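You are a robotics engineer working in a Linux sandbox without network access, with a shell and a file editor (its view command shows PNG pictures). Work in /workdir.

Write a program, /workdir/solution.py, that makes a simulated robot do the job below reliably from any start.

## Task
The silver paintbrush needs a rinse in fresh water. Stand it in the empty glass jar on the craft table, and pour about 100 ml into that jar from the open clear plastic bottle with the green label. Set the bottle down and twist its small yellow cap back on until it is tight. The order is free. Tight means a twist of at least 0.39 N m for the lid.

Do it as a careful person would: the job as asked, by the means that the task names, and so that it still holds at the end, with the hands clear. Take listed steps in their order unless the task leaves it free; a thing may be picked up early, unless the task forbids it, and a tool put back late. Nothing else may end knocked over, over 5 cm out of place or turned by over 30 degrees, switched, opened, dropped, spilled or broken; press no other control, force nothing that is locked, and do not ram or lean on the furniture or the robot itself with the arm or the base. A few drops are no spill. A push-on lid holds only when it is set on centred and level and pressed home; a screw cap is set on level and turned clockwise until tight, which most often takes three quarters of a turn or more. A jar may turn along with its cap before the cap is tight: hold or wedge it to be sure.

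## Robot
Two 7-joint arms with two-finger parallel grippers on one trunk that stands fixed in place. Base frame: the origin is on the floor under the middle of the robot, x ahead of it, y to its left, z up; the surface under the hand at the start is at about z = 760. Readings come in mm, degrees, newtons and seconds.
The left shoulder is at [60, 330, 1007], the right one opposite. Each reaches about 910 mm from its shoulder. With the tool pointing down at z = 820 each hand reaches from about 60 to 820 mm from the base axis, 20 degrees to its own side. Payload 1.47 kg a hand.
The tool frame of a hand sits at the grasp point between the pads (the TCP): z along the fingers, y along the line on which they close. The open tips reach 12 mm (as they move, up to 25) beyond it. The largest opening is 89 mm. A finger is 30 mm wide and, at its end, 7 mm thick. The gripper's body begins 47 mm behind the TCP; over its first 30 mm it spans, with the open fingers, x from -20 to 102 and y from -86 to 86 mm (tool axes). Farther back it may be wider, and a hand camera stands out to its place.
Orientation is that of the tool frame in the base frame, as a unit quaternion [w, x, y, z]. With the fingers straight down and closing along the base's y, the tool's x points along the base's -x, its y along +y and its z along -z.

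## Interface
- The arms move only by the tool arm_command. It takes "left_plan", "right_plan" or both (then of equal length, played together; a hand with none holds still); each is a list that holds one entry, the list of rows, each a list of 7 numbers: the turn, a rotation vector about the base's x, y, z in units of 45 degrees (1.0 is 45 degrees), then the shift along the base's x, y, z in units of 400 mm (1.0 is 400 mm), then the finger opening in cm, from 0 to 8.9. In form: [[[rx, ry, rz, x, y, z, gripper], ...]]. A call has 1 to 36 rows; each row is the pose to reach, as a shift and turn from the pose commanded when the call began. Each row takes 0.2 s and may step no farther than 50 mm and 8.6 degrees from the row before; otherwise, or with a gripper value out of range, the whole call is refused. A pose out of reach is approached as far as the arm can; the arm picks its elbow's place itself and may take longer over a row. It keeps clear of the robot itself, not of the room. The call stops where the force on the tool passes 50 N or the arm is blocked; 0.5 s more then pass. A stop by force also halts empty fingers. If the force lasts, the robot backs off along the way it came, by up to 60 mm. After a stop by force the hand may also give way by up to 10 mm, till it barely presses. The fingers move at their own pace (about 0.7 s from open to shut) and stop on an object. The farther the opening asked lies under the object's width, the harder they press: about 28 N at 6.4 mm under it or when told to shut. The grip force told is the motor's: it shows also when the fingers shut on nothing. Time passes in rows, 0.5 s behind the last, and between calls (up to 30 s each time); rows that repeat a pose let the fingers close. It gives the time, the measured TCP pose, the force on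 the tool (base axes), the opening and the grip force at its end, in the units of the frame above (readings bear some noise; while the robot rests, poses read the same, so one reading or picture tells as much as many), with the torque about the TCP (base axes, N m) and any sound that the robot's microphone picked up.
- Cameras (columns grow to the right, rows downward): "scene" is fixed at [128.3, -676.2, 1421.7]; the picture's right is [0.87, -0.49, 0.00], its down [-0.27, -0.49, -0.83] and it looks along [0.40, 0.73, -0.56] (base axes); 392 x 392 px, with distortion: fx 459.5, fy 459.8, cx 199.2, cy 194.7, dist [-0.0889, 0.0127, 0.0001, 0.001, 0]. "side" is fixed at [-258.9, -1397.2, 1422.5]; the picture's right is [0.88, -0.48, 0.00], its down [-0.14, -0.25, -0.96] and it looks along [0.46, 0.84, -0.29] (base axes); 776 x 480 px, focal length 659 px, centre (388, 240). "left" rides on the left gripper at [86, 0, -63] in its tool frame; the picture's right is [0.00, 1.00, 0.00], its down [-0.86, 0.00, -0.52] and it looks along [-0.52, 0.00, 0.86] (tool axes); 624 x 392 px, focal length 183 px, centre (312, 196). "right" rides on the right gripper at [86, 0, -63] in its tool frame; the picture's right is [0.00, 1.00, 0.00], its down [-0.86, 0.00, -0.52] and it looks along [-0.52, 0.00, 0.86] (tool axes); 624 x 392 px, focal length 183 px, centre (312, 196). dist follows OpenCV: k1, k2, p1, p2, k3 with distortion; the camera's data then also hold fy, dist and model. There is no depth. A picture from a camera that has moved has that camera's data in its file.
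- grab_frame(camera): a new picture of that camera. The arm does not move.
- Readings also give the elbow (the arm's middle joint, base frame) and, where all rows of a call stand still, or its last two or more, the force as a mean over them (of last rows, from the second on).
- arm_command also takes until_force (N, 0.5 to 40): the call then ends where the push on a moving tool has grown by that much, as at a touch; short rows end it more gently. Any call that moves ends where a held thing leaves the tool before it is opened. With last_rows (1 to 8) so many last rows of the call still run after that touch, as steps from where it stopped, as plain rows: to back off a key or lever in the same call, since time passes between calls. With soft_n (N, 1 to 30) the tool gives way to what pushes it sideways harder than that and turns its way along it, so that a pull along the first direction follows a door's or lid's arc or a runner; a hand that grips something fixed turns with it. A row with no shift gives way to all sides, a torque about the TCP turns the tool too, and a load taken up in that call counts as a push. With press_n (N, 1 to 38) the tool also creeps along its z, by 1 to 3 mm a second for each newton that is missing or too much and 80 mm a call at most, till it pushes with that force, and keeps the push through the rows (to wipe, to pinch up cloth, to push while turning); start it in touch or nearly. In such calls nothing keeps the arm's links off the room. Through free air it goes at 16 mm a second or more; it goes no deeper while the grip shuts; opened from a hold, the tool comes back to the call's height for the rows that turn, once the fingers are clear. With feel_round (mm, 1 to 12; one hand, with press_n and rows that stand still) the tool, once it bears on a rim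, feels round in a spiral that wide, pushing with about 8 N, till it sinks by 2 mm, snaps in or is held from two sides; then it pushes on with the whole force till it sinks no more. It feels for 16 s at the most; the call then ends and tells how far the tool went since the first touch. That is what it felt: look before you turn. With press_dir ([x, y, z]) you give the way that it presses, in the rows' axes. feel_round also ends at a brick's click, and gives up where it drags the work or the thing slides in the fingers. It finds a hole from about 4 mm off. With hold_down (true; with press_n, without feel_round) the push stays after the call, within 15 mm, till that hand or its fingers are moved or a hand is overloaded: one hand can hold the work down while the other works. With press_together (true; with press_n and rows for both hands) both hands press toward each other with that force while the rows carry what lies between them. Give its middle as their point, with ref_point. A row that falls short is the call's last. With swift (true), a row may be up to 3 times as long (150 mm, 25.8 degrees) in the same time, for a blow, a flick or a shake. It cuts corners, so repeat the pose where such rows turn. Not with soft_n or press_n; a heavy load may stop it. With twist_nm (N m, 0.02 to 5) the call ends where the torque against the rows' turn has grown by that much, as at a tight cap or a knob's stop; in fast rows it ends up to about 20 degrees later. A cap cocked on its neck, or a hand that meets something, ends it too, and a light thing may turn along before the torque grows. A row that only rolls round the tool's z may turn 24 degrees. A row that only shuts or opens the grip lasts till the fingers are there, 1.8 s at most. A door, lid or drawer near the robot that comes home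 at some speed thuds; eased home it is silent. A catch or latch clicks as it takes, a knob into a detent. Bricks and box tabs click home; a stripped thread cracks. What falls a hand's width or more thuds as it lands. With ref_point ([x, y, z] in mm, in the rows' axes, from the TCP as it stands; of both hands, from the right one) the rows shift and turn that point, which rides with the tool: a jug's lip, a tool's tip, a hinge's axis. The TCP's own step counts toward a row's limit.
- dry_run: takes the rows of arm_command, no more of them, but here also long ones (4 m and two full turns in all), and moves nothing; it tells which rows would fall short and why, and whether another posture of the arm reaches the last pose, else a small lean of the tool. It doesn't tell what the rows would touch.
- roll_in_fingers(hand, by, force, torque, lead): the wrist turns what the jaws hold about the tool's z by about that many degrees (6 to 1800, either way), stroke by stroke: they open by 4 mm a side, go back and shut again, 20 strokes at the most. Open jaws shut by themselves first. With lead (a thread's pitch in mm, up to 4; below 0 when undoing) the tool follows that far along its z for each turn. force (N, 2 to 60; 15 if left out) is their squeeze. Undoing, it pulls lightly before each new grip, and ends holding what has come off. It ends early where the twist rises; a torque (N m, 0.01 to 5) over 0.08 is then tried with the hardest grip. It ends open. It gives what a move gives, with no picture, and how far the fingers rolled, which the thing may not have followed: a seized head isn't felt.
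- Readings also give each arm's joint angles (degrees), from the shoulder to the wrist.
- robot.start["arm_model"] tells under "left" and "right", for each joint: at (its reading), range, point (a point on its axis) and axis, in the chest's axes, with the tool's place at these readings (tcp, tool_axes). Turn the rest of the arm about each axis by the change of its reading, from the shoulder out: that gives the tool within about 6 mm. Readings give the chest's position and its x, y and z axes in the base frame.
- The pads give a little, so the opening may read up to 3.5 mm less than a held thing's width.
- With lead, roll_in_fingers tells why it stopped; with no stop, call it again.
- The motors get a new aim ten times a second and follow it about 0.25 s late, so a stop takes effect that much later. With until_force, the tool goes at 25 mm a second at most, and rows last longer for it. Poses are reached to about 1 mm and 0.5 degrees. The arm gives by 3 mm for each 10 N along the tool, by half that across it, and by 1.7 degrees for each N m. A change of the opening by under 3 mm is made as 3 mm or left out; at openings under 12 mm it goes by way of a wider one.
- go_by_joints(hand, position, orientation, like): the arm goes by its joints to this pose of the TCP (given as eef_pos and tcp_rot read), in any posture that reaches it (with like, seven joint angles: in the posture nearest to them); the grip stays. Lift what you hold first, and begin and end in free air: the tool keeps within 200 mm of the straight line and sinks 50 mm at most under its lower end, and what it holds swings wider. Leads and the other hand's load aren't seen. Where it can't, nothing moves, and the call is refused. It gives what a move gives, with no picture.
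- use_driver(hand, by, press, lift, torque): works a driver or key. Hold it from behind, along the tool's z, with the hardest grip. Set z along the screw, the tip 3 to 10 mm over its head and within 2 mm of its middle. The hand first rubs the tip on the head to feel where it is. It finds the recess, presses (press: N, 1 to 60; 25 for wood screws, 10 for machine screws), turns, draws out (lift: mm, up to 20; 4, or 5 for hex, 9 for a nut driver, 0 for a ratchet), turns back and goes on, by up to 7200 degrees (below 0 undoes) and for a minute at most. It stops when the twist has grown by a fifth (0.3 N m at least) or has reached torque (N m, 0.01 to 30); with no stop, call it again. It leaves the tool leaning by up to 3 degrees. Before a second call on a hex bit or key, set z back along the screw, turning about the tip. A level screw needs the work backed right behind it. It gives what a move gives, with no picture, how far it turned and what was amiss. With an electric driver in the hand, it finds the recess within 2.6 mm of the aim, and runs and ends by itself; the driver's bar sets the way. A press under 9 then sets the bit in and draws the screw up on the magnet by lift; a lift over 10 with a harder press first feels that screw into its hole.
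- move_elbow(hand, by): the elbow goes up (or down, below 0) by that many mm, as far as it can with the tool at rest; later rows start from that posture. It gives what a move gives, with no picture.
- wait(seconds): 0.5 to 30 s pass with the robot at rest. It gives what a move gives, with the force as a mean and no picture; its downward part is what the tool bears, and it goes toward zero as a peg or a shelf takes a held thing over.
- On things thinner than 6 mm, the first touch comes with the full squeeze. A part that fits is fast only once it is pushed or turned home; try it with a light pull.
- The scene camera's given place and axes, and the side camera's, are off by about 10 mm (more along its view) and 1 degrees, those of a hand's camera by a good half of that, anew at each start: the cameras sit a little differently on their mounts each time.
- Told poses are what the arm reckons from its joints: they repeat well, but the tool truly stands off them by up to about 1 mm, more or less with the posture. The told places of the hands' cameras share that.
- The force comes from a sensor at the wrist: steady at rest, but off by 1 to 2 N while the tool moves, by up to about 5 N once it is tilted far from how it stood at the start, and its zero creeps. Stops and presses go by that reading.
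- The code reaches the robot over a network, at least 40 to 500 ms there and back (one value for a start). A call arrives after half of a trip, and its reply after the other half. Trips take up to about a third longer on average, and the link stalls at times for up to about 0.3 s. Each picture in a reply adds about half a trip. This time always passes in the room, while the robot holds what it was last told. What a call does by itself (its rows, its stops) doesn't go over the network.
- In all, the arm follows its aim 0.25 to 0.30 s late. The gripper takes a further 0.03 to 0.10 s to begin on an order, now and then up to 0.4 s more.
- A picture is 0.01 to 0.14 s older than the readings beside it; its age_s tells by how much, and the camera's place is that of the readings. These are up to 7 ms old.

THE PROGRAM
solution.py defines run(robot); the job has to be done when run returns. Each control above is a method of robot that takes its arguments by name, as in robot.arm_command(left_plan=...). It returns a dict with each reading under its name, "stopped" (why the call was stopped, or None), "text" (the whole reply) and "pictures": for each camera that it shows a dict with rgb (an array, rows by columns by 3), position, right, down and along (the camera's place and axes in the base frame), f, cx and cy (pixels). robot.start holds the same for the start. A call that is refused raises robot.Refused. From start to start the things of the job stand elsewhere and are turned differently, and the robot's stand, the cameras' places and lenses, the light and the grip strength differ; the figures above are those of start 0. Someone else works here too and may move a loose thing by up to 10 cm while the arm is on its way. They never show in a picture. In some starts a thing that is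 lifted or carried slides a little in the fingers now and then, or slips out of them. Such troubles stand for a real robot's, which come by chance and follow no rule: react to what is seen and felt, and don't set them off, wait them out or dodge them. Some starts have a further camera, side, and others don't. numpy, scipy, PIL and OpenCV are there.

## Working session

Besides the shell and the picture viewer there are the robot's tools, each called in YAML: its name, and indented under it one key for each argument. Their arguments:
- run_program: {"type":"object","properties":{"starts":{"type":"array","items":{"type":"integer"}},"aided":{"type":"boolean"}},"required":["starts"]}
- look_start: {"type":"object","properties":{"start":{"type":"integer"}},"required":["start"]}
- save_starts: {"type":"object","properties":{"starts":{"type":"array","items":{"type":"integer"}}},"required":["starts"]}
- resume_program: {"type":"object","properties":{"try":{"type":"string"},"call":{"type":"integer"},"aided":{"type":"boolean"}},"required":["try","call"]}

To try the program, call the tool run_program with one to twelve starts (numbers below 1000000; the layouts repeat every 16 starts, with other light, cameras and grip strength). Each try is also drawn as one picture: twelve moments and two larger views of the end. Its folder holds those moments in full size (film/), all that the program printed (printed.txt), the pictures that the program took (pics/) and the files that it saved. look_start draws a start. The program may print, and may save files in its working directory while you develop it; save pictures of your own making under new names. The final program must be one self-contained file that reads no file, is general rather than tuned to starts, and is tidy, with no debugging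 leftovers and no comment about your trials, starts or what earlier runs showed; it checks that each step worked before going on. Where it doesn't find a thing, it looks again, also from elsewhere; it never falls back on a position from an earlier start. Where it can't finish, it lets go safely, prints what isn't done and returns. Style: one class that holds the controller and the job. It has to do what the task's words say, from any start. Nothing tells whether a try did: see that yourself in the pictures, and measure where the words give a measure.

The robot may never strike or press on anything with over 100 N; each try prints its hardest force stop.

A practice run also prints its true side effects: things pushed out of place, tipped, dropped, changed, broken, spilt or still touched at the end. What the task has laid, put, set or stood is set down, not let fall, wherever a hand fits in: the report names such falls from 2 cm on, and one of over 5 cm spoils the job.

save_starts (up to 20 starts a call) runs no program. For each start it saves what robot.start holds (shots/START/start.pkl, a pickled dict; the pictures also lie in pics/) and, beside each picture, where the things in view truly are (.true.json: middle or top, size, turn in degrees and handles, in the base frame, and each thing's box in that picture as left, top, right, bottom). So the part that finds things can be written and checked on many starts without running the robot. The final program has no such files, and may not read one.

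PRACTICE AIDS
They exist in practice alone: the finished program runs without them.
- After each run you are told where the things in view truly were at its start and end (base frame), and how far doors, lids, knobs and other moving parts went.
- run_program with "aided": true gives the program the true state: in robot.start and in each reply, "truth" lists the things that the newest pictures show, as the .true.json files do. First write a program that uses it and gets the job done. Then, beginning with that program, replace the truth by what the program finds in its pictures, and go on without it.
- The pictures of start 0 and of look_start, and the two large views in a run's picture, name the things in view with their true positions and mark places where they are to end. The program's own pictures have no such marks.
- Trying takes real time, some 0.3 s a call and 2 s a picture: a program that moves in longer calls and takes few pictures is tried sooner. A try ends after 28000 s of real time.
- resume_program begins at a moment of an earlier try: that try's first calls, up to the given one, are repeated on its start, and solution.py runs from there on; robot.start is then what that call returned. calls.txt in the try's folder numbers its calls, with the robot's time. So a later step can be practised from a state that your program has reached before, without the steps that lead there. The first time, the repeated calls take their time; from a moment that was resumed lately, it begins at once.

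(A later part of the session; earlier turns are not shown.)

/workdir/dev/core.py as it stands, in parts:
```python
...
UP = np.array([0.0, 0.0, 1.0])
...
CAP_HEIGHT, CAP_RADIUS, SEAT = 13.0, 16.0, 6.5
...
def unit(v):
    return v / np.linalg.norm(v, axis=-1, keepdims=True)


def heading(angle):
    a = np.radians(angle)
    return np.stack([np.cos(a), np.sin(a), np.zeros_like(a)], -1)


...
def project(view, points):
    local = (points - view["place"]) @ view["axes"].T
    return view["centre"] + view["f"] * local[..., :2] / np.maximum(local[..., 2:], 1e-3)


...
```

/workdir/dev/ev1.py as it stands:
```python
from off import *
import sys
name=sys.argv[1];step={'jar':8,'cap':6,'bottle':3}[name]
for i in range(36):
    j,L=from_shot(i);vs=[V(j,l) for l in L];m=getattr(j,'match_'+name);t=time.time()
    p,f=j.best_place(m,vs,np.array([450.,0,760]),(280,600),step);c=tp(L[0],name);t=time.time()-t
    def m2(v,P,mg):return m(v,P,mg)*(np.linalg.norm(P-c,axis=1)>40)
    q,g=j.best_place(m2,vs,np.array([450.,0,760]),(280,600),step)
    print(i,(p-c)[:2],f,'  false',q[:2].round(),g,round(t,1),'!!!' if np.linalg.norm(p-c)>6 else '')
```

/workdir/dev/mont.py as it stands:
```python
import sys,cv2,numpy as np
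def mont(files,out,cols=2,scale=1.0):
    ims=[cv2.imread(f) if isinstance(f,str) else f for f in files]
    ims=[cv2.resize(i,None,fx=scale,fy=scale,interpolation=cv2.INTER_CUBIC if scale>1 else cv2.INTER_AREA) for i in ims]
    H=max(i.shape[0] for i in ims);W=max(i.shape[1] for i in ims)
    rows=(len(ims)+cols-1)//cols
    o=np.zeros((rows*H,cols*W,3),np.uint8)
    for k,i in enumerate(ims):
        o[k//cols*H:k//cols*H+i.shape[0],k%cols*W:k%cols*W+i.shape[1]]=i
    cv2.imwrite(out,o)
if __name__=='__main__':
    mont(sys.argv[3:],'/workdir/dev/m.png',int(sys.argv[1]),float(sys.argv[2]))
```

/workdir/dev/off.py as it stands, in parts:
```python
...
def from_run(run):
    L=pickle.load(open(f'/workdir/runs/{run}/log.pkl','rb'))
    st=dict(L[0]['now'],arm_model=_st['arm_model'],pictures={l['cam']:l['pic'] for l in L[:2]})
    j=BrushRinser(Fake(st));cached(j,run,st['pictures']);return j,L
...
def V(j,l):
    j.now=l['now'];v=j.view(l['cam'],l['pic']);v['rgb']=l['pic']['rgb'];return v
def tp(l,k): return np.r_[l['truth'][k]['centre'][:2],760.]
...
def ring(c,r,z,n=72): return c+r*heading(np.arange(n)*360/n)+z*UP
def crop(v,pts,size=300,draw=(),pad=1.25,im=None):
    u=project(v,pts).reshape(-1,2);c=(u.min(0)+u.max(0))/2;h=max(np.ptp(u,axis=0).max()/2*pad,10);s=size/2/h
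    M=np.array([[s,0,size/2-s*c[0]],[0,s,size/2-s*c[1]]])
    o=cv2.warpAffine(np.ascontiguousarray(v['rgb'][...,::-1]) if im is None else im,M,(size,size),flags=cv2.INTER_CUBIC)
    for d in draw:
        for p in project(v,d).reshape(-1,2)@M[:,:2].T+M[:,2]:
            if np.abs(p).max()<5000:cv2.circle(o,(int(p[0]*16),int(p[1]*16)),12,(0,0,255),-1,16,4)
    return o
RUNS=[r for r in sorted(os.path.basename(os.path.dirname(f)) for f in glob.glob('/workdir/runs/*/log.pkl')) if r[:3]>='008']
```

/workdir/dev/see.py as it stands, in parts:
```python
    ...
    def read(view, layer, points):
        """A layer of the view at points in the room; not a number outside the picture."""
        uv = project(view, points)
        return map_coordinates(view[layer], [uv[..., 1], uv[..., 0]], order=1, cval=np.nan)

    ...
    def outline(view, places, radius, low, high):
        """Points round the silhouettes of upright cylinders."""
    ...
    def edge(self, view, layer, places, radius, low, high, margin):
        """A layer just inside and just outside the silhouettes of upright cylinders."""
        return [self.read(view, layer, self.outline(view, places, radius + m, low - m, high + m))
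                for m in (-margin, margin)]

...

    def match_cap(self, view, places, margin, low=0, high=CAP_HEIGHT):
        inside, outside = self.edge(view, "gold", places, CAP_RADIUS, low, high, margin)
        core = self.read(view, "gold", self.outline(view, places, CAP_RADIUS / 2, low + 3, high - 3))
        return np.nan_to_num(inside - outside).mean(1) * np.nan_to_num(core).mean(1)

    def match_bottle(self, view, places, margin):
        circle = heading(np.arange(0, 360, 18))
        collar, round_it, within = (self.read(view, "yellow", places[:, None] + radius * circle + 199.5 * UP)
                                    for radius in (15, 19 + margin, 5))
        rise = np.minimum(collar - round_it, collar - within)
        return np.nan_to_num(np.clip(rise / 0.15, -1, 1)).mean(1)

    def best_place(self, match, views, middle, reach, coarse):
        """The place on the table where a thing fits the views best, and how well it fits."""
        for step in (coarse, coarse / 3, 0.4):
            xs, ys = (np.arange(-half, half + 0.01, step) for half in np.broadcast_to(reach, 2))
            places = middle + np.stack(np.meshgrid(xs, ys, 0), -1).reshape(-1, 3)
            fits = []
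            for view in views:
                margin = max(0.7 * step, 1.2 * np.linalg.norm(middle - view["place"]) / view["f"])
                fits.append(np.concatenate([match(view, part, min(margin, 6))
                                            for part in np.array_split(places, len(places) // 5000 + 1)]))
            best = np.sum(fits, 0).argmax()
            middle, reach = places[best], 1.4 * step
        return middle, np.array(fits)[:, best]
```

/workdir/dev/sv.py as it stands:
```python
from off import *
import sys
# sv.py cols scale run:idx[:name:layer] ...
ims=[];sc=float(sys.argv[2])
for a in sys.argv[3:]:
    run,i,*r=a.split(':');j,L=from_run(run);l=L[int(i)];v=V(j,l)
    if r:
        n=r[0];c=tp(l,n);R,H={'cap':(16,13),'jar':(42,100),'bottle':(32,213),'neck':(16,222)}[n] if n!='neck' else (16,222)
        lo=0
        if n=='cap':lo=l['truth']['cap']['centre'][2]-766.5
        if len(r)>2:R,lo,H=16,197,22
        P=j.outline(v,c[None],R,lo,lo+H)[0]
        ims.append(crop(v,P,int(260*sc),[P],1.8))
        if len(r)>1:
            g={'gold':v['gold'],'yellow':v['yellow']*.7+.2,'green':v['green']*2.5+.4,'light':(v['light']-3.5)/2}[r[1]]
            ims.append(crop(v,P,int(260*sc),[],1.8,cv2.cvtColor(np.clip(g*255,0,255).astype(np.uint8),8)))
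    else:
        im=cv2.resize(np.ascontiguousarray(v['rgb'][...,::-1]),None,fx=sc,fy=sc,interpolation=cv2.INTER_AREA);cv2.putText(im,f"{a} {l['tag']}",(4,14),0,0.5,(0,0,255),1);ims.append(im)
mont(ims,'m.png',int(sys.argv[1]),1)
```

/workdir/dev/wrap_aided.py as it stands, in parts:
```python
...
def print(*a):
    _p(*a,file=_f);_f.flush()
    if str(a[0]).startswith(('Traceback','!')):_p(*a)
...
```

View /workdir/dev/m.png

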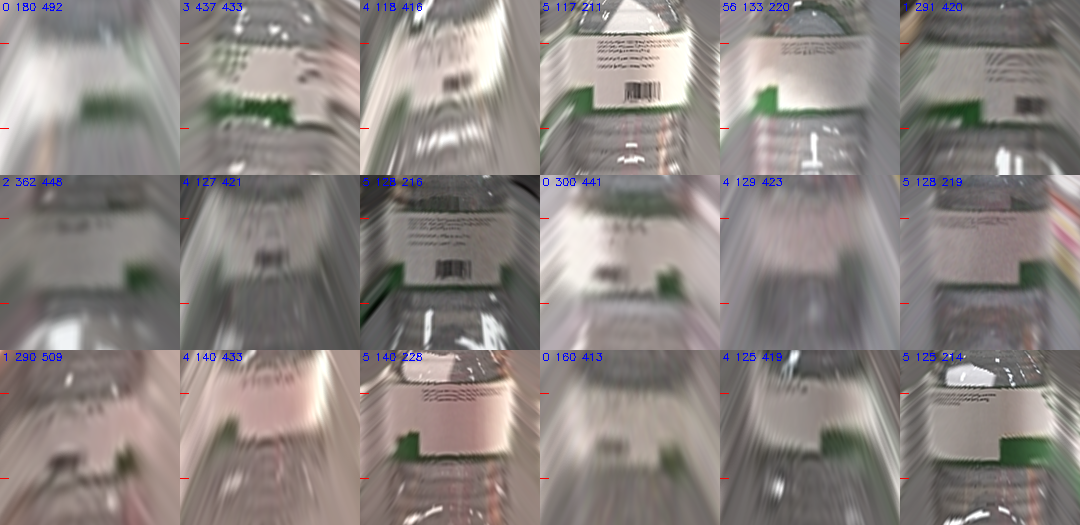

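```bash
cd /workdir/dev; python ev1.py bottle | awk '{$NF=""; print}' | head -40
```

```text
0 [-0.6 -1.6] [0.44 0.68] false [496. 75.] [-0.03 0.52] 
1 [-2. 1.6] [0.56 0.23] false [441. 311.] [0.31 0.38] 
2 [ 0.6 -1.4] [0.59 0.81] false [432. 540.] [0.42 0. ] 
3 [ 2.4 -3.2] [0.05 0.97] false [478. -51.] [0.2 0.25] 
4 [0. 0.] [0.73 0.93] false [495. 411.] [0.44 0. ] 
5 [ 0.4 -1.4] [0.64 0.67] false [433. 398.] [0.4 0. ] 
6 [-0.4 -1.4] [0.64 0.87] false [471. 43.] [-0.08 0.53] 
7 [-1.6 -2. ] [0.57 0.78] false [431. 283.] [0.32 0.23] 
8 [ 0.6 -1.4] [0.6 0.74] false [501. 158.] [0.09 0.51] 
9 [-3.4 -1.4] [0.08 0.67] false [428. 462.] [0.44 0. ] 
10 [-0.4 -0.4] [0.72 0.8 ] false [488. 128.] [-0.07 0.52] 
11 [-2.4 3. ] [0.86 0.1 ] false [529. 116.] [-0.02 0.53] 
12 [-5.6 2.2] [0.51 0.28] false [520. 143.] [-0.07 0.53] 0.6 
13 [ 0. -0.8] [0.45 0.91] false [450. 269.] [0.15 0.36] 
14 [ 1. -0.6] [0.65 0.83] false [439. 423.] [0.5 0. ] 
15 [-1.6 0.6] [0.79 0.5 ] false [430. 512.] [0.42 0. ] 
16 [-0.4 -1. ] [0.6 0.83] false [416. 172.] [0.4 0.04] 
17 [-3. 1.6] [0.71 0.26] false [428. 302.] [0.11 0.39] 
18 [-0.4 0.4] [0.64 0.9 ] false [501. 158.] [-0.01 0.5 ] 
19 [ 1. -3.4] [0. 0.94] false [473. 37.] [0.13 0.43] 
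20 [-0.4 -0.4] [0.61 0.69] false [443. 392.] [0.35 0. ] 
21 [ 0. -1.] [0.73 0.95] false [210. -42.] [0.25 0.29] 
22 [-0.8 -0.8] [0.56 0.82] false [470. 42.] [-0.01 0.46] 
23 [-2. 1.] [0.69 0.74] false [457. 428.] [0.41 0. ] 
24 [-1.4 -2.4] [0.58 0.9 ] false [407. 141.] [0.15 0.38] 
25 [-1.4 2. ] [0.4 0.53] false [414. 269.] [0.18 0.27] 
26 [ 0.2 -1.4] [0.69 0.82] false [ 215. -110.] [0.24 0.23] 
27 [-2.6 1.2] [0.68 0.57] false [444. 325.] [0.24 0.29] 
28 [-2.4 1. ] [0.71 0.39] false [464. 464.] [0.43 0. ] 
29 [-0.6 -0.4] [0.75 0.76] false [513. 58.] [-0.04 0.49] 
30 [-0.8 -1.4] [0.65 0.83] false [ 725. -155.] [0.18 0.24] 
31 [-1.8 2.4] [0.12 0.4 ] false [389. 354.] [0.41 0.01] 
32 [-0.8 -0.4] [0.72 0.72] false [417. 296.] [0.37 0.18] 
33 [-2.4 0.6] [0.67 0.29] false [471. 453.] [0.43 0. ] 
34 [ 1. -1.4] [0.58 0.7 ] false [500. 132.] [-0.02 0.52] 
35 [ 1.6 -4.4] [0.07 0.96] false [456. 378.] [0.37 0. ] 
```

```bash
cd /workdir/dev; python ev2.py cap 2>&1 | cut -c1-200
```

```text
('again cap', '', 0) 4 ok 4 mean [ 0.53 -0.43] sd [0.28 0.23] fit [0.51 0.51 0.51] false max 0.0
('again cap', '', 1) 67 ok 67 mean [ 0.96 -0.02] sd [0.74 0.63] fit [0.13 0.2  0.39] false max 0.0
('again cap', '', 3) 73 ok 73 mean [ 0.35 -0.32] sd [1.19 0.67] fit [0.53 0.72 0.81] false max 0.0
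('again cap', '', 4) 3 ok 3 mean [ 1.58 -0.28] sd [1.09 0.88] fit [0.76 0.76 0.77] false max 0.0
('again cap', 'flipped', 1) 6 ok 6 mean [-1.21 -0.15] sd [0.81 0.3 ] fit [0.19 0.19 0.23] false max 0.0
('again cap', 'flipped', 3) 3 ok 3 mean [-2.25 -0.04] sd [0.93 0.26] fit [0.66 0.68 0.76] false max 0.0
('again cap', 'flipped', 4) 3 ok 3 mean [-0.19  0.58] sd [0.17 0.24] fit [0.62 0.63 0.65] false max 0.0
('park', '', 4) 74 ok 58 mean [3.38 0.43] sd [2.55 1.55] fit [0.1  0.78 0.89] false max 0.08
('search cap', '', 2) 1 ok 1 mean [-0.37  1.28] sd [0. 0.] fit [0.69 0.69 0.69] false max 0.0
('search cap', '', 4) 1 ok 1 mean [2.52 2.37] sd [0. 0.] fit [0.93 0.93 0.93] false max 0.0
('search cap', 'flipped', 3) 1 ok 1 mean [-3.1  -1.17] sd [0. 0.] fit [0.84 0.84 0.84] false max 0.0
('search cap', 'flipped', 4) 1 ok 1 mean [0.14 2.29] sd [0. 0.] fit [0.84 0.84 0.84] false max 0.0
   009_start0 19 ('again cap', '', 1) [0.7 1.5] [0.14] [0.]
   009_start0 23 ('again cap', '', 1) [0.4 0.9] [0.14] [0.]
   009_start16 26 ('again cap', '', 1) [1.  1.5] [0.13] [0.]
   009_start8 22 ('again cap', '', 3) [3.9 1. ] [0.78] [0.]
```

```bash
cd /workdir/dev; python sv.py 8 0.55 009_start0:19:cap:yellow 009_start16:26:cap:yellow 009_start1:29:cap:yellow 012_start5:0:cap:yellow 009_start12:23:cap:yellow 009_start17:15:cap:yellow 009_start17:14:cap:yellow 012_start0:48:cap:yellow 012_start0:54:neck:yellow:1 012_start0:58:neck:yellow:1 012_start0:61:neck:yellow:1 012_start0:57:neck:yellow:1; python - <<'EOF'
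from off import *
for run,i in (('009_start0',19),('009_start16',26),('009_start1',29),('009_start12',23),('012_start0',49)):
    j,L=from_run(run);l=L[i];v=V(j,l);c=tp(l,'cap');d=v['place']-c;n=unit(d*[1,1,0])
    for nm,p in(('top',c+13*UP),('side',c+16*n+6*UP),('tab',c+30*n)):
        u=project(v,p).round().astype(int);print(run,nm,v['rgb'][u[1],u[0]],v['yellow'][u[1],u[0]].round(2),v['green'][u[1],u[0]].round(2),end=' | ')
    print()
EOF
```

```text
009_start0 top [249 245 194] 0.24 -0.0 | 009_start0 side [157 119  30] 1.23 -0.25 | 009_start0 tab [134 133 135] 0.01 -0.0 | 
009_start16 top [249 235 173] 0.23 0.0 | 009_start16 side [140  99  19] 1.28 -0.25 | 009_start16 tab [141 130 122] 0.02 -0.02 | 
009_start1 top [161 116  51] 0.73 -0.24 | 009_start1 side [164 128  78] 0.43 -0.16 | 009_start1 tab [131 121 121] -0.01 -0.0 | 
009_start12 top [151 110  54] 0.63 -0.22 | 009_start12 side [86 71 59] 0.16 -0.08 | 009_start12 tab [128 119 118] -0.01 0.0 | 
012_start0 top [201 156  60] 0.88 -0.21 | 012_start0 side [144 108  30] 1.14 -0.24 | 012_start0 tab [117 113 112] 0.0 0.01 | Traceback (most recent call last):
  File "/workdir/dev/sv.py", line 8, in <module>
    n=r[0];c=tp(l,n);R,H={'cap':(16,13),'jar':(42,100),'bottle':(32,213),'neck':(16,222)}[n] if n!='neck' else (16,222)
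             ~~^^^^^
  File "/workdir/dev/off.py", line 29, in tp
    def tp(l,k): return np.r_[l['truth'][k]['centre'][:2],760.]
                              ~~~~~~~~~~^^^
KeyError: 'neck'
```

View /workdir/dev/m.png

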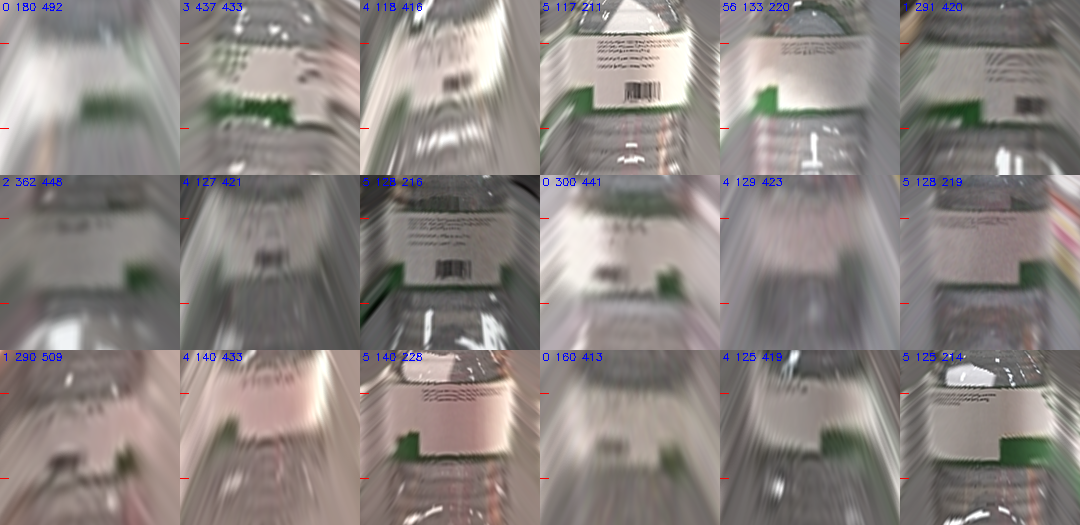

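```bash
cd /workdir/dev; python sv.py 8 0.55 009_start0:19:cap:yellow 009_start16:26:cap:yellow 009_start1:29:cap:yellow 012_start5:0:cap:yellow 009_start12:23:cap:yellow 009_start17:15:cap:yellow 009_start17:14:cap:yellow 012_start0:48:cap:yellow 012_start0:54:bottle:yellow:1 012_start0:58:bottle:yellow:1 012_start0:61:bottle:yellow:1 012_start0:57:bottle:yellow:1
```

```text
(no output)
```

View /workdir/dev/m.png

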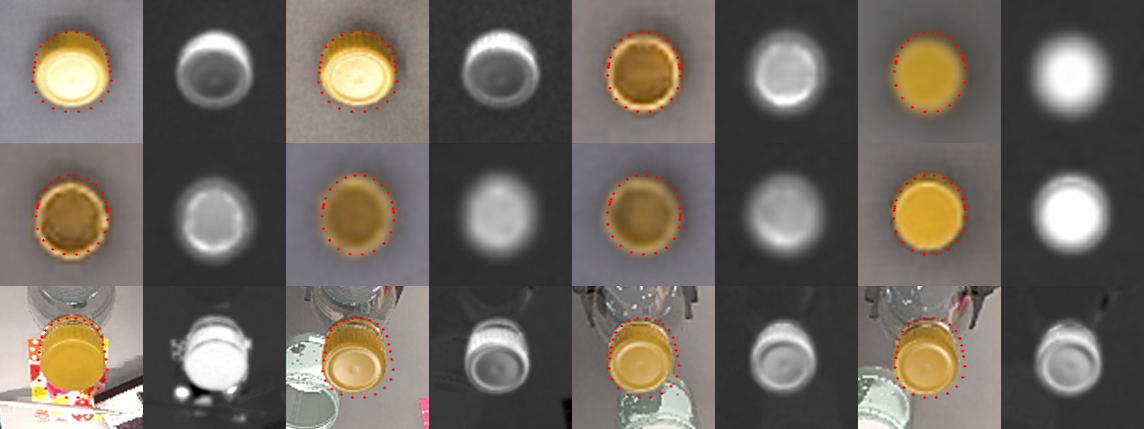

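```bash
cd /workdir/dev; python - <<'EOF'
s=open('see.py').read()
a=s.index('    def match_cap');b=s.index('    def match_bottle')
s=s[:a]+'''    def match_cap(self, view, places, margin, low=0.5, high=CAP_HEIGHT - 1):
        inside, outside = self.edge(view, "yellow", places, CAP_RADIUS - 0.3, low, high, margin)
        step = (inside - outside) / (np.abs(inside) + np.abs(outside) + 0.15)
        gold = self.read(view, "gold", self.outline(view, places, CAP_RADIUS - 4, low + 2, high - 2))
        return np.nan_to_num(step).mean(1) * np.minimum(3 * np.nan_to_num(gold).mean(1), 1)

'''+s[b:]
open('see.py','w').write(s)
EOF
python ev2.py cap 2>&1 | cut -c1-200 & python ev1.py cap | awk '{print}' | cut -c1-90; wait
```

```text
('again cap', '', 0) 4 ok 4 mean [ 2.05 -0.44] sd [0.48 0.31] fit [0.64 0.64 0.65] false max 0.03
('again cap', '', 1) 67 ok 67 mean [ 1.52 -0.02] sd [0.68 0.52] fit [0.57 0.63 0.68] false max 0.0
('again cap', '', 3) 73 ok 73 mean [ 1.15 -0.39] sd [1.45 0.72] fit [0.56 0.59 0.64] false max 0.01
('again cap', '', 4) 3 ok 3 mean [ 2.84 -0.3 ] sd [1.   0.58] fit [0.58 0.58 0.58] false max 0.0
('again cap', 'flipped', 1) 6 ok 6 mean [ 0.39 -0.33] sd [1.19 0.54] fit [0.53 0.53 0.6 ] false max 0.0
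('again cap', 'flipped', 3) 3 ok 3 mean [-0.91  0.16] sd [1.43 0.59] fit [0.61 0.61 0.62] false max 0.02
('again cap', 'flipped', 4) 3 ok 3 mean [1.99 0.71] sd [0.22 0.3 ] fit [0.57 0.57 0.58] false max 0.0
('park', '', 4) 74 ok 61 mean [2.67 0.37] sd [2.37 1.63] fit [0.28 0.69 0.74] false max 0.26
('search cap', '', 2) 1 ok 1 mean [-0.87  1.55] sd [0. 0.] fit [0.75 0.75 0.75] false max -0.0
('search cap', '', 4) 1 ok 1 mean [1.62 2.34] sd [0. 0.] fit [0.76 0.76 0.76] false max -0.0
('search cap', 'flipped', 3) 1 ok 1 mean [-2.34 -0.92] sd [0. 0.] fit [0.65 0.65 0.65] false max -0.0
('search cap', 'flipped', 4) 1 ok 1 mean [0.31 2.65] sd [0. 0.] fit [0.75 0.75 0.75] false max -0.0
   009_start8 16 ('again cap', '', 3) [5.3 1.9] [0.6] [0.]
   009_start8 18 ('again cap', '', 3) [5. 2.] [0.6] [0.]
   009_start8 20 ('again cap', '', 3) [4.9 1. ] [0.59] [-0.]
   009_start8 22 ('again cap', '', 3) [5.9 1.8] [0.59] [-0.]
   012_start12 45 ('again cap', '', 3) [-2.9  3.1] [0.64] [0.]
0 [ 0.  -2.4] [0.59 0.74]   false [517. 242.] [0.59 0.68] 0.3 
1 [-0.8 -1.2] [0.64 0.78]   false [569. 293.] [0.61 0.71] 0.3 
2 [-0.4 -0.4] [0.76 0.68]   false [520. 289.] [0.57 0.61] 0.3 
3 [-0.4 -2.8] [0.63 0.83]   false [522. 242.] [0.55 0.7 ] 0.3 
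4 [168.4 172.8] [0.57 0.66]   false [568. 243.] [0.57 0.66] 0.3 !!!
5 [-0.4 -2.8] [0.58 0.78]   false [520. 240.] [0.57 0.68] 0.3 
6 [-1.2 -2. ] [0.6  0.79]   false [517. 242.] [0.58 0.7 ] 0.3 
7 [-0.8 -2.8] [0.63 0.79]   false [570. 291.] [0.62 0.7 ] 0.3 
8 [ 1.2 -0.4] [0.62 0.75]   false [693. 306.] [0.53 0.6 ] 0.3 
9 [ 0.4 -2.4] [0.67 0.78]   false [521. 342.] [0.61 0.66] 0.3 
10 [-0.8 -2.8] [0.69 0.83]   false [517. 342.] [0.62 0.7 ] 0.3 
11 [-0.8 -0.8] [0.67 0.73]   false [569. 291.] [0.61 0.7 ] 0.3 
12 [-2.4 -1.6] [0.68 0.78]   false [569. 342.] [0.65 0.7 ] 0.3 
13 [-2.8 -0.4] [0.68 0.8 ]   false [565. 244.] [0.6 0.7] 0.3 
14 [169.2 172.4] [0.58 0.69]   false [519. 242.] [0.58 0.69] 0.3 !!!
15 [168.8 172.4] [0.61 0.67]   false [519. 342.] [0.61 0.67] 0.3 !!!
16 [ 1.2 -1.6] [0.61 0.78]   false [521. 241.] [0.57 0.65] 0.3 
17 [-2.  -1.6] [0.62 0.77]   false [572. 290.] [0.56 0.51] 0.3 
18 [0.  0.8] [0.64 0.68]   false [518. 293.] [0.59 0.64] 0.3 
19 [ 0.  -1.6] [0.73 0.77]   false [519. 244.] [0.62 0.69] 0.3 
20 [170.4 170. ] [0.58 0.7 ]   false [570. 240.] [0.58 0.7 ] 0.3 !!!
21 [-1.2 -0.4] [0.66 0.78]   false [518. 241.] [0.59 0.66] 0.3 
22 [-2.  -0.8] [0.62 0.75]   false [517. 243.] [0.6 0.7] 0.3 
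23 [-1.6  0. ] [0.64 0.77]   false [571. 294.] [0.61 0.67] 0.3 
24 [-1.2 -1.2] [0.63 0.78]   false [518. 342.] [0.55 0.62] 0.3 
25 [ 0.8 -1.6] [0.61 0.79]   false [517. 344.] [0.59 0.68] 0.3 
26 [-1.2 -2.4] [0.68 0.81]   false [517. 344.] [0.63 0.7 ] 0.3 
27 [-0.4 -0.8] [0.69 0.75]   false [569. 293.] [0.63 0.69] 0.3 
28 [-0.8 -2. ] [0.68 0.84]   false [572. 342.] [0.63 0.68] 0.3 
29 [-1.6 -1.2] [0.64 0.76]   false [572. 241.] [0.6  0.67] 0.3 
30 [168.8 170.4] [0.61 0.66]   false [519. 240.] [0.61 0.66] 0.3 !!!
31 [-0.4  1.6] [0.63 0.69]   false [517. 344.] [0.59 0.67] 0.3 
32 [0. 0.] [0.67 0.77]   false [518. 242.] [0.59 0.67] 0.3 
33 [-2.  -1.6] [0.67 0.83]   false [568. 293.] [0.64 0.71] 0.3 
34 [167.2 166.8] [0.55 0.62]   false [517. 287.] [0.55 0.62] 0.3 !!!
35 [ 0.4 -3.2] [0.63 0.83]   false [520. 242.] [0.59 0.73] 0.3 
```

```bash
cd /workdir/dev; cat > capt.py <<'EOF'
from off import *
import collections
D=[]
for run in RUNS:
    j,L=from_run(run)
    for i,l in enumerate(L):
        if l['tag']=='again cap' and abs(l['truth']['cap']['centre'][2]-766)<2:
            v=V(j,l);D.append((j,v,tp(l,'cap'),l['truth']['cap']['tilt']>90))
def mk(kind,R,low,high):
    def m(v,P,mg):
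        i,o=j.edge(v,'yellow' if kind!='gold' else 'gold',P,R,low,high,mg)
        if kind=='norm':s=(i-o)/(abs(i)+abs(o)+.15)
        elif kind=='norm5':s=(i-o)/(abs(i)+abs(o)+.5)
        elif kind=='sqrt':s=np.sqrt(np.maximum(i,0)+.1)-np.sqrt(np.maximum(o,0)+.1)
        else:s=i-o
        return np.nan_to_num(s).mean(1)
    return m
for a in [('gold',16,0,13),('gold',15.7,0,11.5),('raw',15.7,0,11.5),('sqrt',15.7,0,11.5),('sqrt',16,0,11),('norm5',16,0,11),('norm5',16.5,0,11),('norm',16.5,0,11),('norm',17,0,11)]:
    S=collections.defaultdict(list)
    for j,v,c,fl in D:
        p,f=j.best_place(mk(*a),[v],c+[1,1,0],6,2);d=v['place']-c;n=unit(d*[1,1,0]);e=p-c
        S[(fl,d[2]>230)].append([e@n,e@np.cross(UP,n),f[0]])
    print(a,*[f"{np.mean(S[k],0)[[0,2]]}±{np.std(S[k],0)[:2]}" for k in sorted(S)])
EOF
python capt.py
```

```text
('gold', 16, 0, 13) [0.67 0.58]±[0.67 0.55] [0.48 0.81]±[1.21 0.66] [-0.96  0.56]±[0.86 0.27] [-1.17  0.73]±[1.26 0.41]
('gold', 15.7, 0, 11.5) [0.94 0.74]±[0.65 0.54] [0.4  0.84]±[1.19 0.7 ] [-0.45  0.68]±[0.94 0.22] [-1.23  0.78]±[1.15 0.48]
('raw', 15.7, 0, 11.5) [0.41 0.54]±[0.68 0.56] [0.66 0.56]±[1.29 0.73] [1.09 0.49]±[2.12 0.51] [-0.72  0.51]±[1.32 0.53]
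('sqrt', 15.7, 0, 11.5) [0.86 0.43]±[0.69 0.54] [0.81 0.43]±[1.32 0.71] [0.02 0.38]±[1.15 0.58] [-0.46  0.4 ]±[1.49 0.59]
('sqrt', 16, 0, 11) [0.57 0.42]±[0.67 0.56] [0.59 0.44]±[1.31 0.7 ] [-0.26  0.37]±[0.96 0.35] [-0.41  0.4 ]±[1.37 0.53]
('norm5', 16, 0, 11) [0.74 0.45]±[0.69 0.56] [0.65 0.46]±[1.34 0.7 ] [-0.26  0.4 ]±[1.   0.23] [-0.38  0.42]±[1.39 0.54]
('norm5', 16.5, 0, 11) [0.44 0.42]±[0.67 0.55] [0.35 0.47]±[1.28 0.68] [-0.8   0.39]±[0.92 0.13] [-0.35  0.42]±[1.34 0.4 ]
('norm', 16.5, 0, 11) [0.73 0.67]±[0.68 0.53] [0.59 0.68]±[1.34 0.69] [-0.68  0.62]±[0.99 0.09] [0.06 0.63]±[1.31 0.51]
('norm', 17, 0, 11) [0.47 0.62]±[0.69 0.55] [0.27 0.7 ]±[1.32 0.72] [-0.96  0.62]±[0.9  0.17] [-0.12  0.65]±[1.24 0.49]
```

```bash
cd /workdir/dev; python - <<'EOF'
s=open('see.py').read()
a=s.index('    def match_cap');b=s.index('    def match_bottle')
s=s[:a]+'''    def match_gold(self, view, places, margin, low, high):
        inside, outside = self.edge(view, "yellow", places, CAP_RADIUS + 0.4, low, high, margin)
        step = (inside - outside) / (np.abs(inside) + np.abs(outside) + 0.3)
        gold = self.read(view, "gold", self.outline(view, places, CAP_RADIUS - 4, low + 2, high - 1))
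        return np.nan_to_num(step).mean(1) * np.minimum(3 * np.nan_to_num(gold).mean(1), 1)

    def match_cap(self, view, places, margin):
        around = np.nan_to_num(self.read(view, "light", self.outline(view, places, 25, 0, CAP_HEIGHT)))
        return self.match_gold(view, places, margin, 0, CAP_HEIGHT - 2) / (1 + 3 * around.std(1))

'''+s[b:]
open('see.py','w').write(s)
EOF
python ev2.py cap 2>&1 | cut -c1-200 | head -12 & python ev1.py cap | awk '{print}' | cut -c1-90; wait
```

```text
('again cap', '', 0) 4 ok 4 mean [ 0.49 -0.57] sd [0.33 0.32] fit [0.34 0.34 0.35] false max 0.0
('again cap', '', 1) 67 ok 67 mean [ 0.76 -0.07] sd [0.68 0.57] fit [0.36 0.43 0.47] false max 0.0
('again cap', '', 3) 73 ok 73 mean [ 0.7  -0.25] sd [1.16 0.71] fit [0.39 0.47 0.53] false max 0.0
('again cap', '', 4) 3 ok 3 mean [ 1.79 -0.49] sd [0.51 0.69] fit [0.47 0.47 0.47] false max -0.0
('again cap', 'flipped', 1) 6 ok 6 mean [-0.46 -0.16] sd [0.91 0.16] fit [0.37 0.38 0.4 ] false max 0.0
('again cap', 'flipped', 3) 3 ok 3 mean [-0.88 -0.22] sd [1.48 0.87] fit [0.5 0.5 0.5] false max 0.0
('again cap', 'flipped', 4) 3 ok 3 mean [1.35 0.1 ] sd [0.14 0.34] fit [0.46 0.46 0.46] false max 0.0
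('park', '', 4) 74 ok 65 mean [2.74 0.07] sd [2.33 1.71] fit [0.13 0.48 0.56] false max 0.13
('search cap', '', 2) 1 ok 1 mean [-1.14  1.06] sd [0. 0.] fit [0.57 0.57 0.57] false max -0.0
('search cap', '', 4) 1 ok 1 mean [2.35 2.  ] sd [0. 0.] fit [0.58 0.58 0.58] false max -0.0
('search cap', 'flipped', 3) 1 ok 1 mean [-2.86 -1.93] sd [0. 0.] fit [0.53 0.53 0.53] false max -0.0
('search cap', 'flipped', 4) 1 ok 1 mean [-0.03  1.93] sd [0. 0.] fit [0.53 0.53 0.53] false max -0.0
0 [ 0.4 -1.6] [0.46 0.61]   false [688. 204.] [0.26 0.28] 0.5 
1 [-0.8 -0.4] [0.5  0.61]   false [577. 291.] [0.22 0.28] 0.4 
2 [-1.2 -0.4] [0.55 0.54]   false [522. 294.] [0.14 0.28] 0.4 
3 [-0.4 -2. ] [0.5  0.68]   false [698. 201.] [0.17 0.3 ] 0.4 
4 [-1.6  0. ] [ 0.56 -0.  ]   false [574. 247.] [0.18 0.28] 0.4 
5 [-0.4 -1.6] [0.45 0.6 ]   false [524. 241.] [0.22 0.27] 0.4 
6 [-1.2 -0.8] [0.5  0.59]   false [522. 246.] [0.2  0.28] 0.4 
7 [-0.8 -2.4] [0.52 0.64]   false [575. 292.] [0.25 0.26] 0.4 
8 [ 0.8 -0.4] [0.47 0.62]   false [694. 302.] [0.26 0.27] 0.4 
9 [ 1.2 -1.6] [0.55 0.64]   false [525. 343.] [0.22 0.29] 0.4 
10 [-0.8 -1.6] [0.57 0.69]   false [610.  18.] [0.29 0.25] 0.4 
11 [-0.8 -0.4] [0.54 0.45]   false [573. 290.] [0.25 0.28] 0.4 
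12 [-2.  -1.2] [0.56 0.6 ]   false [571. 344.] [0.25 0.28] 0.4 
13 [-2.4  0.4] [0.55 0.65]   false [566. 244.] [0.25 0.2 ] 0.4 
14 [0.8 0.4] [ 0.51 -0.  ]   false [690. 206.] [0.25 0.28] 0.4 
15 [ 0.4 -1.2] [0.56 0.22]   false [690. 303.] [0.28 0.29] 0.4 
16 [ 0.8 -1.6] [0.48 0.65]   false [526. 244.] [0.18 0.25] 0.4 
17 [-2.  -0.8] [0.51 0.6 ]   false [576. 289.] [0.21 0.22] 0.4 
18 [0.4 1.6] [0.48 0.56]   false [526. 281.] [0.25 0.23] 0.4 
19 [ 0.4 -1.2] [0.59 0.6 ]   false [691. 206.] [0.26 0.3 ] 0.4 
20 [-2.   1.2] [0.48 0.01]   false [660. -84.] [0.2  0.27] 0.4 
21 [-1.2  0.4] [0.5  0.61]   false [610. -84.] [0.25 0.23] 0.4 
22 [-2.  0.] [0.5  0.55]   false [688. 208.] [0.26 0.32] 0.4 
23 [-1.6  0.4] [0.52 0.63]   false [576. 295.] [0.22 0.27] 0.4 
24 [-1.6 -0.8] [0.51 0.64]   false [688. 302.] [0.27 0.25] 0.4 
25 [ 0.4 -1.2] [0.48 0.65]   false [690. 308.] [0.22 0.27] 0.4 
26 [-1.2 -1.6] [0.56 0.66]   false [687. 308.] [0.25 0.3 ] 0.4 
27 [ 0.  -0.4] [0.54 0.45]   false [572. 296.] [0.24 0.26] 0.4 
28 [-0.4 -1.2] [0.56 0.69]   false [576. 346.] [0.22 0.26] 0.4 
29 [-1.6 -0.4] [0.52 0.59]   false [574. 242.] [0.22 0.31] 0.4 
30 [-2.  -1.6] [0.49 0.  ]   false [689. 200.] [0.27 0.26] 0.4 
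31 [0.  1.6] [0.52 0.45]   false [689. 307.] [0.26 0.29] 0.4 
32 [0. 0.] [0.52 0.64]   false [690. 204.] [0.25 0.27] 0.4 
33 [-1.6 -0.8] [0.56 0.67]   false [574. 294.] [0.23 0.28] 0.4 
34 [ 1.2 -2.4] [0.13 0.57]   false [523. 276.] [0.28 0.16] 0.4 
35 [ 0.4 -2. ] [0.5  0.66]   false [692. 207.] [0.21 0.33] 0.4 
```

```bash
cd /workdir/dev; python - <<'EOF'
s=open('see.py').read()
a=s.index('    def match_bottle');b=s.index('    def best_place')
s=s[:a]+'''    def match_collar(self, view, places, margin):
        circle = heading(np.arange(0, 360, 18))
        collar, round_it, within = (self.read(view, "yellow", places[:, None] + radius * circle + 199.5 * UP)
                                    for radius in (15, 19 + margin, 5))
        rise = np.minimum(collar - round_it, collar - within)
        return np.nan_to_num(np.clip(rise / 0.15, -1, 1)).mean(1)

    def match_bottle(self, view, places, margin):
        below, label, above = (self.read(view, "light", self.outline(view, places, 30, z, z)[:, 2:8])
                               for z in (50, 90, 128))
        pale = np.nan_to_num(np.clip((label - np.maximum(below, above)) / 0.12, -1, 1)).mean(1)
        return self.match_collar(view, places, margin) * (1 + 0.4 * pale)

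'''+s[b:]
s=s.replace("best = np.sum(fits, 0).argmax()","best = np.sum(np.maximum(fits, 0) ** 2, 0).argmax()")
open('see.py','w').write(s)
EOF
python ev2.py bottle 2>&1 | cut -c1-200 | head -16 & python ev1.py bottle | awk '{print}' | cut -c1-90; wait
```

```text
Traceback (most recent call last):
  File "/workdir/dev/ev2.py", line 16, in <module>
    p,f=j.best_place(m,[v],c+np.r_[rng.uniform(-20,20,2),0],125,step)
        ~~~~~~~~~~~~^^^^^^^^^^^^^^^^^^^^^^^^^^^^^^^^^^^^^^^^^^^^^^^^^
  File "src", line 622, in best_place
TypeError: BrushRinser.match_cap() got an unexpected keyword argument 'low'
0 [-1.  -2.8] [0.4  1.09]   false [438. 427.] [0.41 0.  ] 1.5 
1 [-2.4 -2.8] [-0.28  0.89]   false [506.  77.] [-0.08  0.48] 1.2 
2 [ 0.  -2.4] [0.71 1.18]   false [397. 369.] [-0.23  0.42] 1.5 
3 [ 2.  -3.6] [0.   1.39]   false [ 700. -267.] [-0.03  0.44] 1.3 
4 [0. 1.] [0.81 1.09]   false [518. 407.] [0.45 0.  ] 1.7 
5 [ 0.6 -2. ] [0.4  0.95]   false [476.  -3.] [-0.15  0.42] 1.4 
6 [-0.4 -3.4] [0.23 1.35]   false [471.  43.] [-0.06  0.51] 1.3 
7 [-1.6 -2.2] [0.77 1.11]   false [ 232. -176.] [-0.07  0.42] 1.2 
8 [ 0.6 -1.4] [0.84 1.03]   false [358. 155.] [-0.03  0.49] 1.4 
9 [-4. -2.] [0.07 0.91]   false [480. 117.] [-0.16  0.45] 1.4 
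10 [-0.4 -1.4] [0.85 1.18]   false [488. 128.] [-0.06  0.44] 1.2 
11 [-2.4  3.6] [1.22 0.1 ]   false [529. 115.] [-0.02  0.47] 1.3 
12 [-5.4  3. ] [0.74 0.34]   false [520. 143.] [-0.07  0.5 ] 1.2 !!!
13 [-2.8 -3. ] [0.   1.38]   false [ 425. -108.] [-0.03  0.41] 1.2 
14 [-0.4 -5.4] [-0.01  1.38]   false [ 718. -160.] [-0.05  0.67] 1.2 
15 [-1.4  2.6] [1.32 0.19]   false [ 708. -138.] [-0.   0.4] 1.3 
16 [-0.6 -1. ] [0.84 1.14]   false [487.  57.] [-0.21  0.51] 1.3 
17 [-3.4  2. ] [0.92 0.33]   false [494.  68.] [-0.57  0.42] 1.3 
18 [-0.4  1. ] [0.91 1.11]   false [394. 519.] [0.39 0.  ] 1.3 
19 [ 1.  -3.4] [0.   1.32]   false [472.  40.] [0.03 0.48] 1.3 
20 [ 0.  -0.4] [0.84 0.88]   false [512.  52.] [-0.27  0.44] 1.3 
21 [-0.4 -2.4] [0.35 1.39]   false [480.  56.] [-0.2   0.42] 1.2 
22 [-1.4 -4. ] [0.08 1.35]   false [469.  42.] [-0.03  0.47] 1.2 
23 [-2.  1.] [0.96 1.04]   false [510.  97.] [-0.06  0.46] 1.2 
24 [-1.4 -2.4] [0.81 1.26]   false [716. -92.] [-0.05  0.49] 1.3 
25 [-1.4 -1.8] [-0.24  1.04]   false [458. 507.] [0.42 0.  ] 1.3 
26 [ 0.2 -0.4] [1.04 1.03]   false [467.  91.] [-0.11  0.47] 1.3 
27 [-3.  2.] [1.04 0.7 ]   false [443. -51.] [-0.04  0.37] 1.3 
28 [-2.   1.6] [0.94 0.36]   false [424.  44.] [-0.02  0.36] 1.2 
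29 [-1.   1.4] [1.14 0.87]   false [513.  58.] [-0.04  0.47] 1.2 
30 [-1.  -1.4] [0.87 1.15]   false [ 728. -156.] [0.1  0.43] 1.2 
31 [-3.6 -1. ] [-0.41  0.82]   false [389. 354.] [0.4 0. ] 1.3 
32 [-1.  -0.4] [0.99 0.95]   false [486.  63.] [-0.21  0.47] 1.2 
33 [-2.6  2. ] [0.99 0.25]   false [502.  79.] [-0.3   0.48] 1.3 
34 [-0.4  3.6] [ 1.38 -0.54]   false [ 528. -319.] [0.   0.43] 1.2 
35 [ 1.  -5.4] [0.   1.25]   false [ 509. -499.] [-0.16  0.53] 1.2 
```

```bash
cd /workdir/dev; python - <<'EOF'
s=open('see.py').read()
s=s.replace("best = np.sum(np.maximum(fits, 0) ** 2, 0).argmax()","best = np.sum(np.maximum(fits, 0) ** (2 if step == coarse else 1), 0).argmax()")
open('see.py','w').write(s)
EOF
cat > colt.py <<'EOF'
from off import *
import collections
D=[]
for run in RUNS:
    j,L=from_run(run)
    for i,l in enumerate(L):
        b=l['truth']['bottle']
        if l['tag'] in('again bottle','start','park','again cap','again brush') and abs(b['centre'][2]-866)<2 and b['tilt']<0.3 and (l['truth']['cap']['centre'][2]<900 or l['truth']['cap']['centre'][2]>995) and any(o['name']=='water bottle' for o in l['seen'] or []):
            v=V(j,l);c=tp(l,'bottle');d=v['place']-c-199*UP
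            if d[2]>30:D.append((j,v,c,d,run,i))
print(len(D))
def mk(R,z,kind):
    def m(view,places,margin):
        circle = heading(np.arange(0, 360, 18))
        collar, o, w = (j.read(view, "yellow", places[:, None] + radius * circle + z * UP) for radius in (R, R+4 + margin, 5))
        rise = np.minimum(collar - o, collar - w)
        return np.nan_to_num(np.clip(rise / 0.15, -1, 1) if kind==0 else np.tanh(rise/.3)).mean(1)
    return m
for a in [(15,199.5,0),(15,198,0),(15,199.5,1),(14.5,198,1),(15.5,198,1),(15,197,1)]:
    S=collections.defaultdict(list)
    for j,v,c,d,run,i in D:
        p,f=j.best_place(mk(*a),[v],c+[1,1,0],9,2);n=unit(d*[1,1,0]);e=p-c;el=np.degrees(np.arctan2(d[2],np.hypot(*d[:2])))
        if f[0]>.25:S[(int(el//22),np.linalg.norm(d)>270)].append([e@n,e@np.cross(UP,n),f[0]])
    print(a)
    for k in sorted(S):print('   ',k,len(S[k]),np.mean(S[k],0),np.std(S[k],0))
EOF
python colt.py
```

```text
359
(15, 199.5, 0)
    (0, np.False_) 6 [-0.79 -0.72  0.83] [0.3  0.35 0.05]
    (0, np.True_) 4 [5.61 1.02 0.4 ] [2.38 1.34 0.12]
    (1, np.False_) 14 [4.12 0.18 0.91] [1.73 1.12 0.05]
    (1, np.True_) 118 [4.86 0.22 0.67] [2.57 1.4  0.22]
    (2, np.False_) 99 [ 0.51 -0.18  0.82] [2.3  1.1  0.15]
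    (2, np.True_) 57 [ 1.62 -0.23  0.76] [2.77 1.5  0.18]
    (3, np.False_) 9 [ 1.56 -0.54  0.73] [0.79 0.59 0.11]
    (3, np.True_) 4 [1.91 0.62 0.82] [0.56 0.65 0.04]
(15, 198, 0)
    (0, np.False_) 6 [-7.33 -0.43  0.81] [0.69 0.22 0.04]
    (0, np.True_) 4 [1.79 0.99 0.41] [2.24 1.18 0.13]
    (1, np.False_) 14 [2.12 0.28 0.91] [1.66 1.11 0.06]
    (1, np.True_) 118 [2.4  0.24 0.67] [2.47 1.43 0.22]
    (2, np.False_) 99 [-0.47 -0.2   0.83] [2.22 1.11 0.15]
    (2, np.True_) 57 [ 0.48 -0.2   0.76] [2.61 1.55 0.18]
    (3, np.False_) 9 [ 1.09 -0.54  0.73] [0.76 0.55 0.11]
    (3, np.True_) 4 [1.61 0.65 0.82] [0.38 0.67 0.04]
(15, 199.5, 1)
    (0, np.False_) 6 [-0.24 -0.55  0.67] [0.43 0.4  0.04]
    (0, np.True_) 1 [4.86 1.55 0.36] [0. 0. 0.]
    (1, np.False_) 14 [3.02 0.22 0.66] [1.21 1.13 0.04]
    (1, np.True_) 92 [4.26 0.37 0.51] [1.84 1.02 0.14]
    (2, np.False_) 97 [-0.16 -0.19  0.53] [2.02 0.81 0.11]
    (2, np.True_) 52 [0.62 0.24 0.49] [2.69 0.7  0.13]
    (3, np.False_) 9 [1.16 0.2  0.47] [0.52 0.11 0.04]
    (3, np.True_) 4 [1.34 0.32 0.44] [0.36 0.83 0.03]
(14.5, 198, 1)
    (0, np.False_) 6 [-5.51 -0.56  0.63] [0.78 0.34 0.01]
    (0, np.True_) 1 [1.37 1.42 0.38] [0. 0. 0.]
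    (1, np.False_) 14 [1.12 0.19 0.68] [1.14 1.05 0.05]
    (1, np.True_) 93 [2.13 0.41 0.52] [1.66 1.02 0.14]
    (2, np.False_) 98 [-1.04 -0.11  0.55] [2.16 1.09 0.11]
    (2, np.True_) 52 [-0.27  0.31  0.5 ] [2.5  0.81 0.13]
    (3, np.False_) 9 [1.23 0.13 0.48] [0.3  0.22 0.06]
    (3, np.True_) 4 [0.98 0.37 0.46] [0.3  0.81 0.03]
(15.5, 198, 1)
    (0, np.False_) 6 [-6.1  -0.48  0.66] [0.58 0.42 0.03]
    (0, np.True_) 1 [0.65 1.34 0.34] [0. 0. 0.]
    (1, np.False_) 14 [1.12 0.22 0.65] [1.2  1.17 0.04]
    (1, np.True_) 90 [1.83 0.34 0.5 ] [1.61 1.01 0.13]
    (2, np.False_) 96 [-1.35 -0.21  0.5 ] [1.93 0.81 0.11]
    (2, np.True_) 52 [-0.55  0.27  0.47] [2.59 0.82 0.13]
    (3, np.False_) 9 [0.41 0.24 0.46] [0.53 0.24 0.04]
    (3, np.True_) 4 [0.66 0.36 0.42] [0.38 0.86 0.03]
(15, 197, 1)
    (0, np.False_) 6 [-9.43 -0.56  0.63] [0.87 0.35 0.01]
    (0, np.True_) 1 [-1.38  1.49  0.37] [0. 0. 0.]
    (1, np.False_) 14 [-0.01  0.27  0.67] [1.15 1.07 0.04]
    (1, np.True_) 92 [0.56 0.37 0.52] [1.7  1.   0.14]
    (2, np.False_) 98 [-1.77 -0.12  0.53] [2.1  1.13 0.11]
    (2, np.True_) 52 [-1.06  0.27  0.49] [2.42 0.73 0.13]
    (3, np.False_) 9 [0.71 0.12 0.48] [0.44 0.15 0.05]
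    (3, np.True_) 4 [0.66 0.36 0.45] [0.38 0.86 0.03]
```

```bash
cd /workdir/dev; cat > colt2.py <<'EOF'
exec(open('colt.py').read().split("for a in [")[0])
R=[]
for j,v,c,d,run,i in D:
    el=np.degrees(np.arctan2(d[2],np.hypot(*d[:2])))
    if el>40 and np.linalg.norm(d)<270:
        p,f=j.best_place(mk(15,199,1),[v],c+[1,1,0],9,2);n=unit(d*[1,1,0]);e=p-c;R.append((e@n,e@np.cross(UP,n),f[0],run,i,d,v,c))
R.sort(key=lambda r:r[0]);ims=[]
print([(r[3][:3]+r[3][9:],r[4],round(float(r[0]),1),int(r[5][2])) for r in R[::3]])
for r in R[:4]+R[len(R)//2-2:len(R)//2+2]+R[-4:]:
    v,c=r[6:];P=np.r_[ring(c,15.7,197.5,24),ring(c,12.3,213,24)]
    ims.append(crop(v,P,150,[P],1.5));ims.append(crop(v,P,150,[],1.5,cv2.cvtColor(np.clip((v['yellow']*1.2+.2)*255,0,255).astype(np.uint8),8)))
    cv2.putText(ims[-1],f"{r[3][:3]}_{r[3][9:]}:{r[4]} {r[0]:.1f}",(2,10),0,0.4,(0,255,255),1)
mont(ims,'m.png',8,1)
EOF
python colt2.py
```

```text
359
[('0120', 51, -9.6, 113), ('00911', 8, -2.9, 223), ('0087', 4, -2.8, 220), ('00911', 10, -2.5, 223), ('0083', 4, -2.4, 226), ('0115', 4, -2.3, 222), ('00911', 6, -2.3, 223), ('00910', 6, -2.2, 225), ('0085', 4, -2.1, 222), ('0125', 4, -2.0, 221), ('0115', 12, -1.9, 222), ('0099', 12, -1.9, 225), ('0129', 12, -1.7, 225), ('0120', 47, -1.6, 231), ('0091', 8, -1.6, 229), ('0135', 13, -1.6, 227), ('00916', 8, -1.4, 216), ('0099', 4, -1.3, 224), ('0091', 16, -1.2, 230), ('00916', 10, -1.0, 216), ('00914', 12, -0.8, 224), ('0099', 14, -0.7, 223), ('00914', 4, -0.5, 224), ('0080', 4, -0.3, 217), ('0134', 15, 0.5, 208), ('0144', 14, 1.0, 180), ('0145', 0, 1.0, 260), ('0084', 8, 1.1, 170), ('00916', 28, 1.3, 163), ('0144', 26, 1.6, 139), ('0125', 41, 1.6, 126), ('0135', 4, 1.6, 177), ('0135', 6, 1.8, 151), ('0135', 16, 1.8, 137), ('0129', 47, 2.1, 124), ('0102',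 16, 2.3, 128), ('0082', 6, 2.5, 193), ('0091', 31, 3.2, 173), ('0102', 13, 3.8, 154), ('0085', 8, 4.1, 188)]
```

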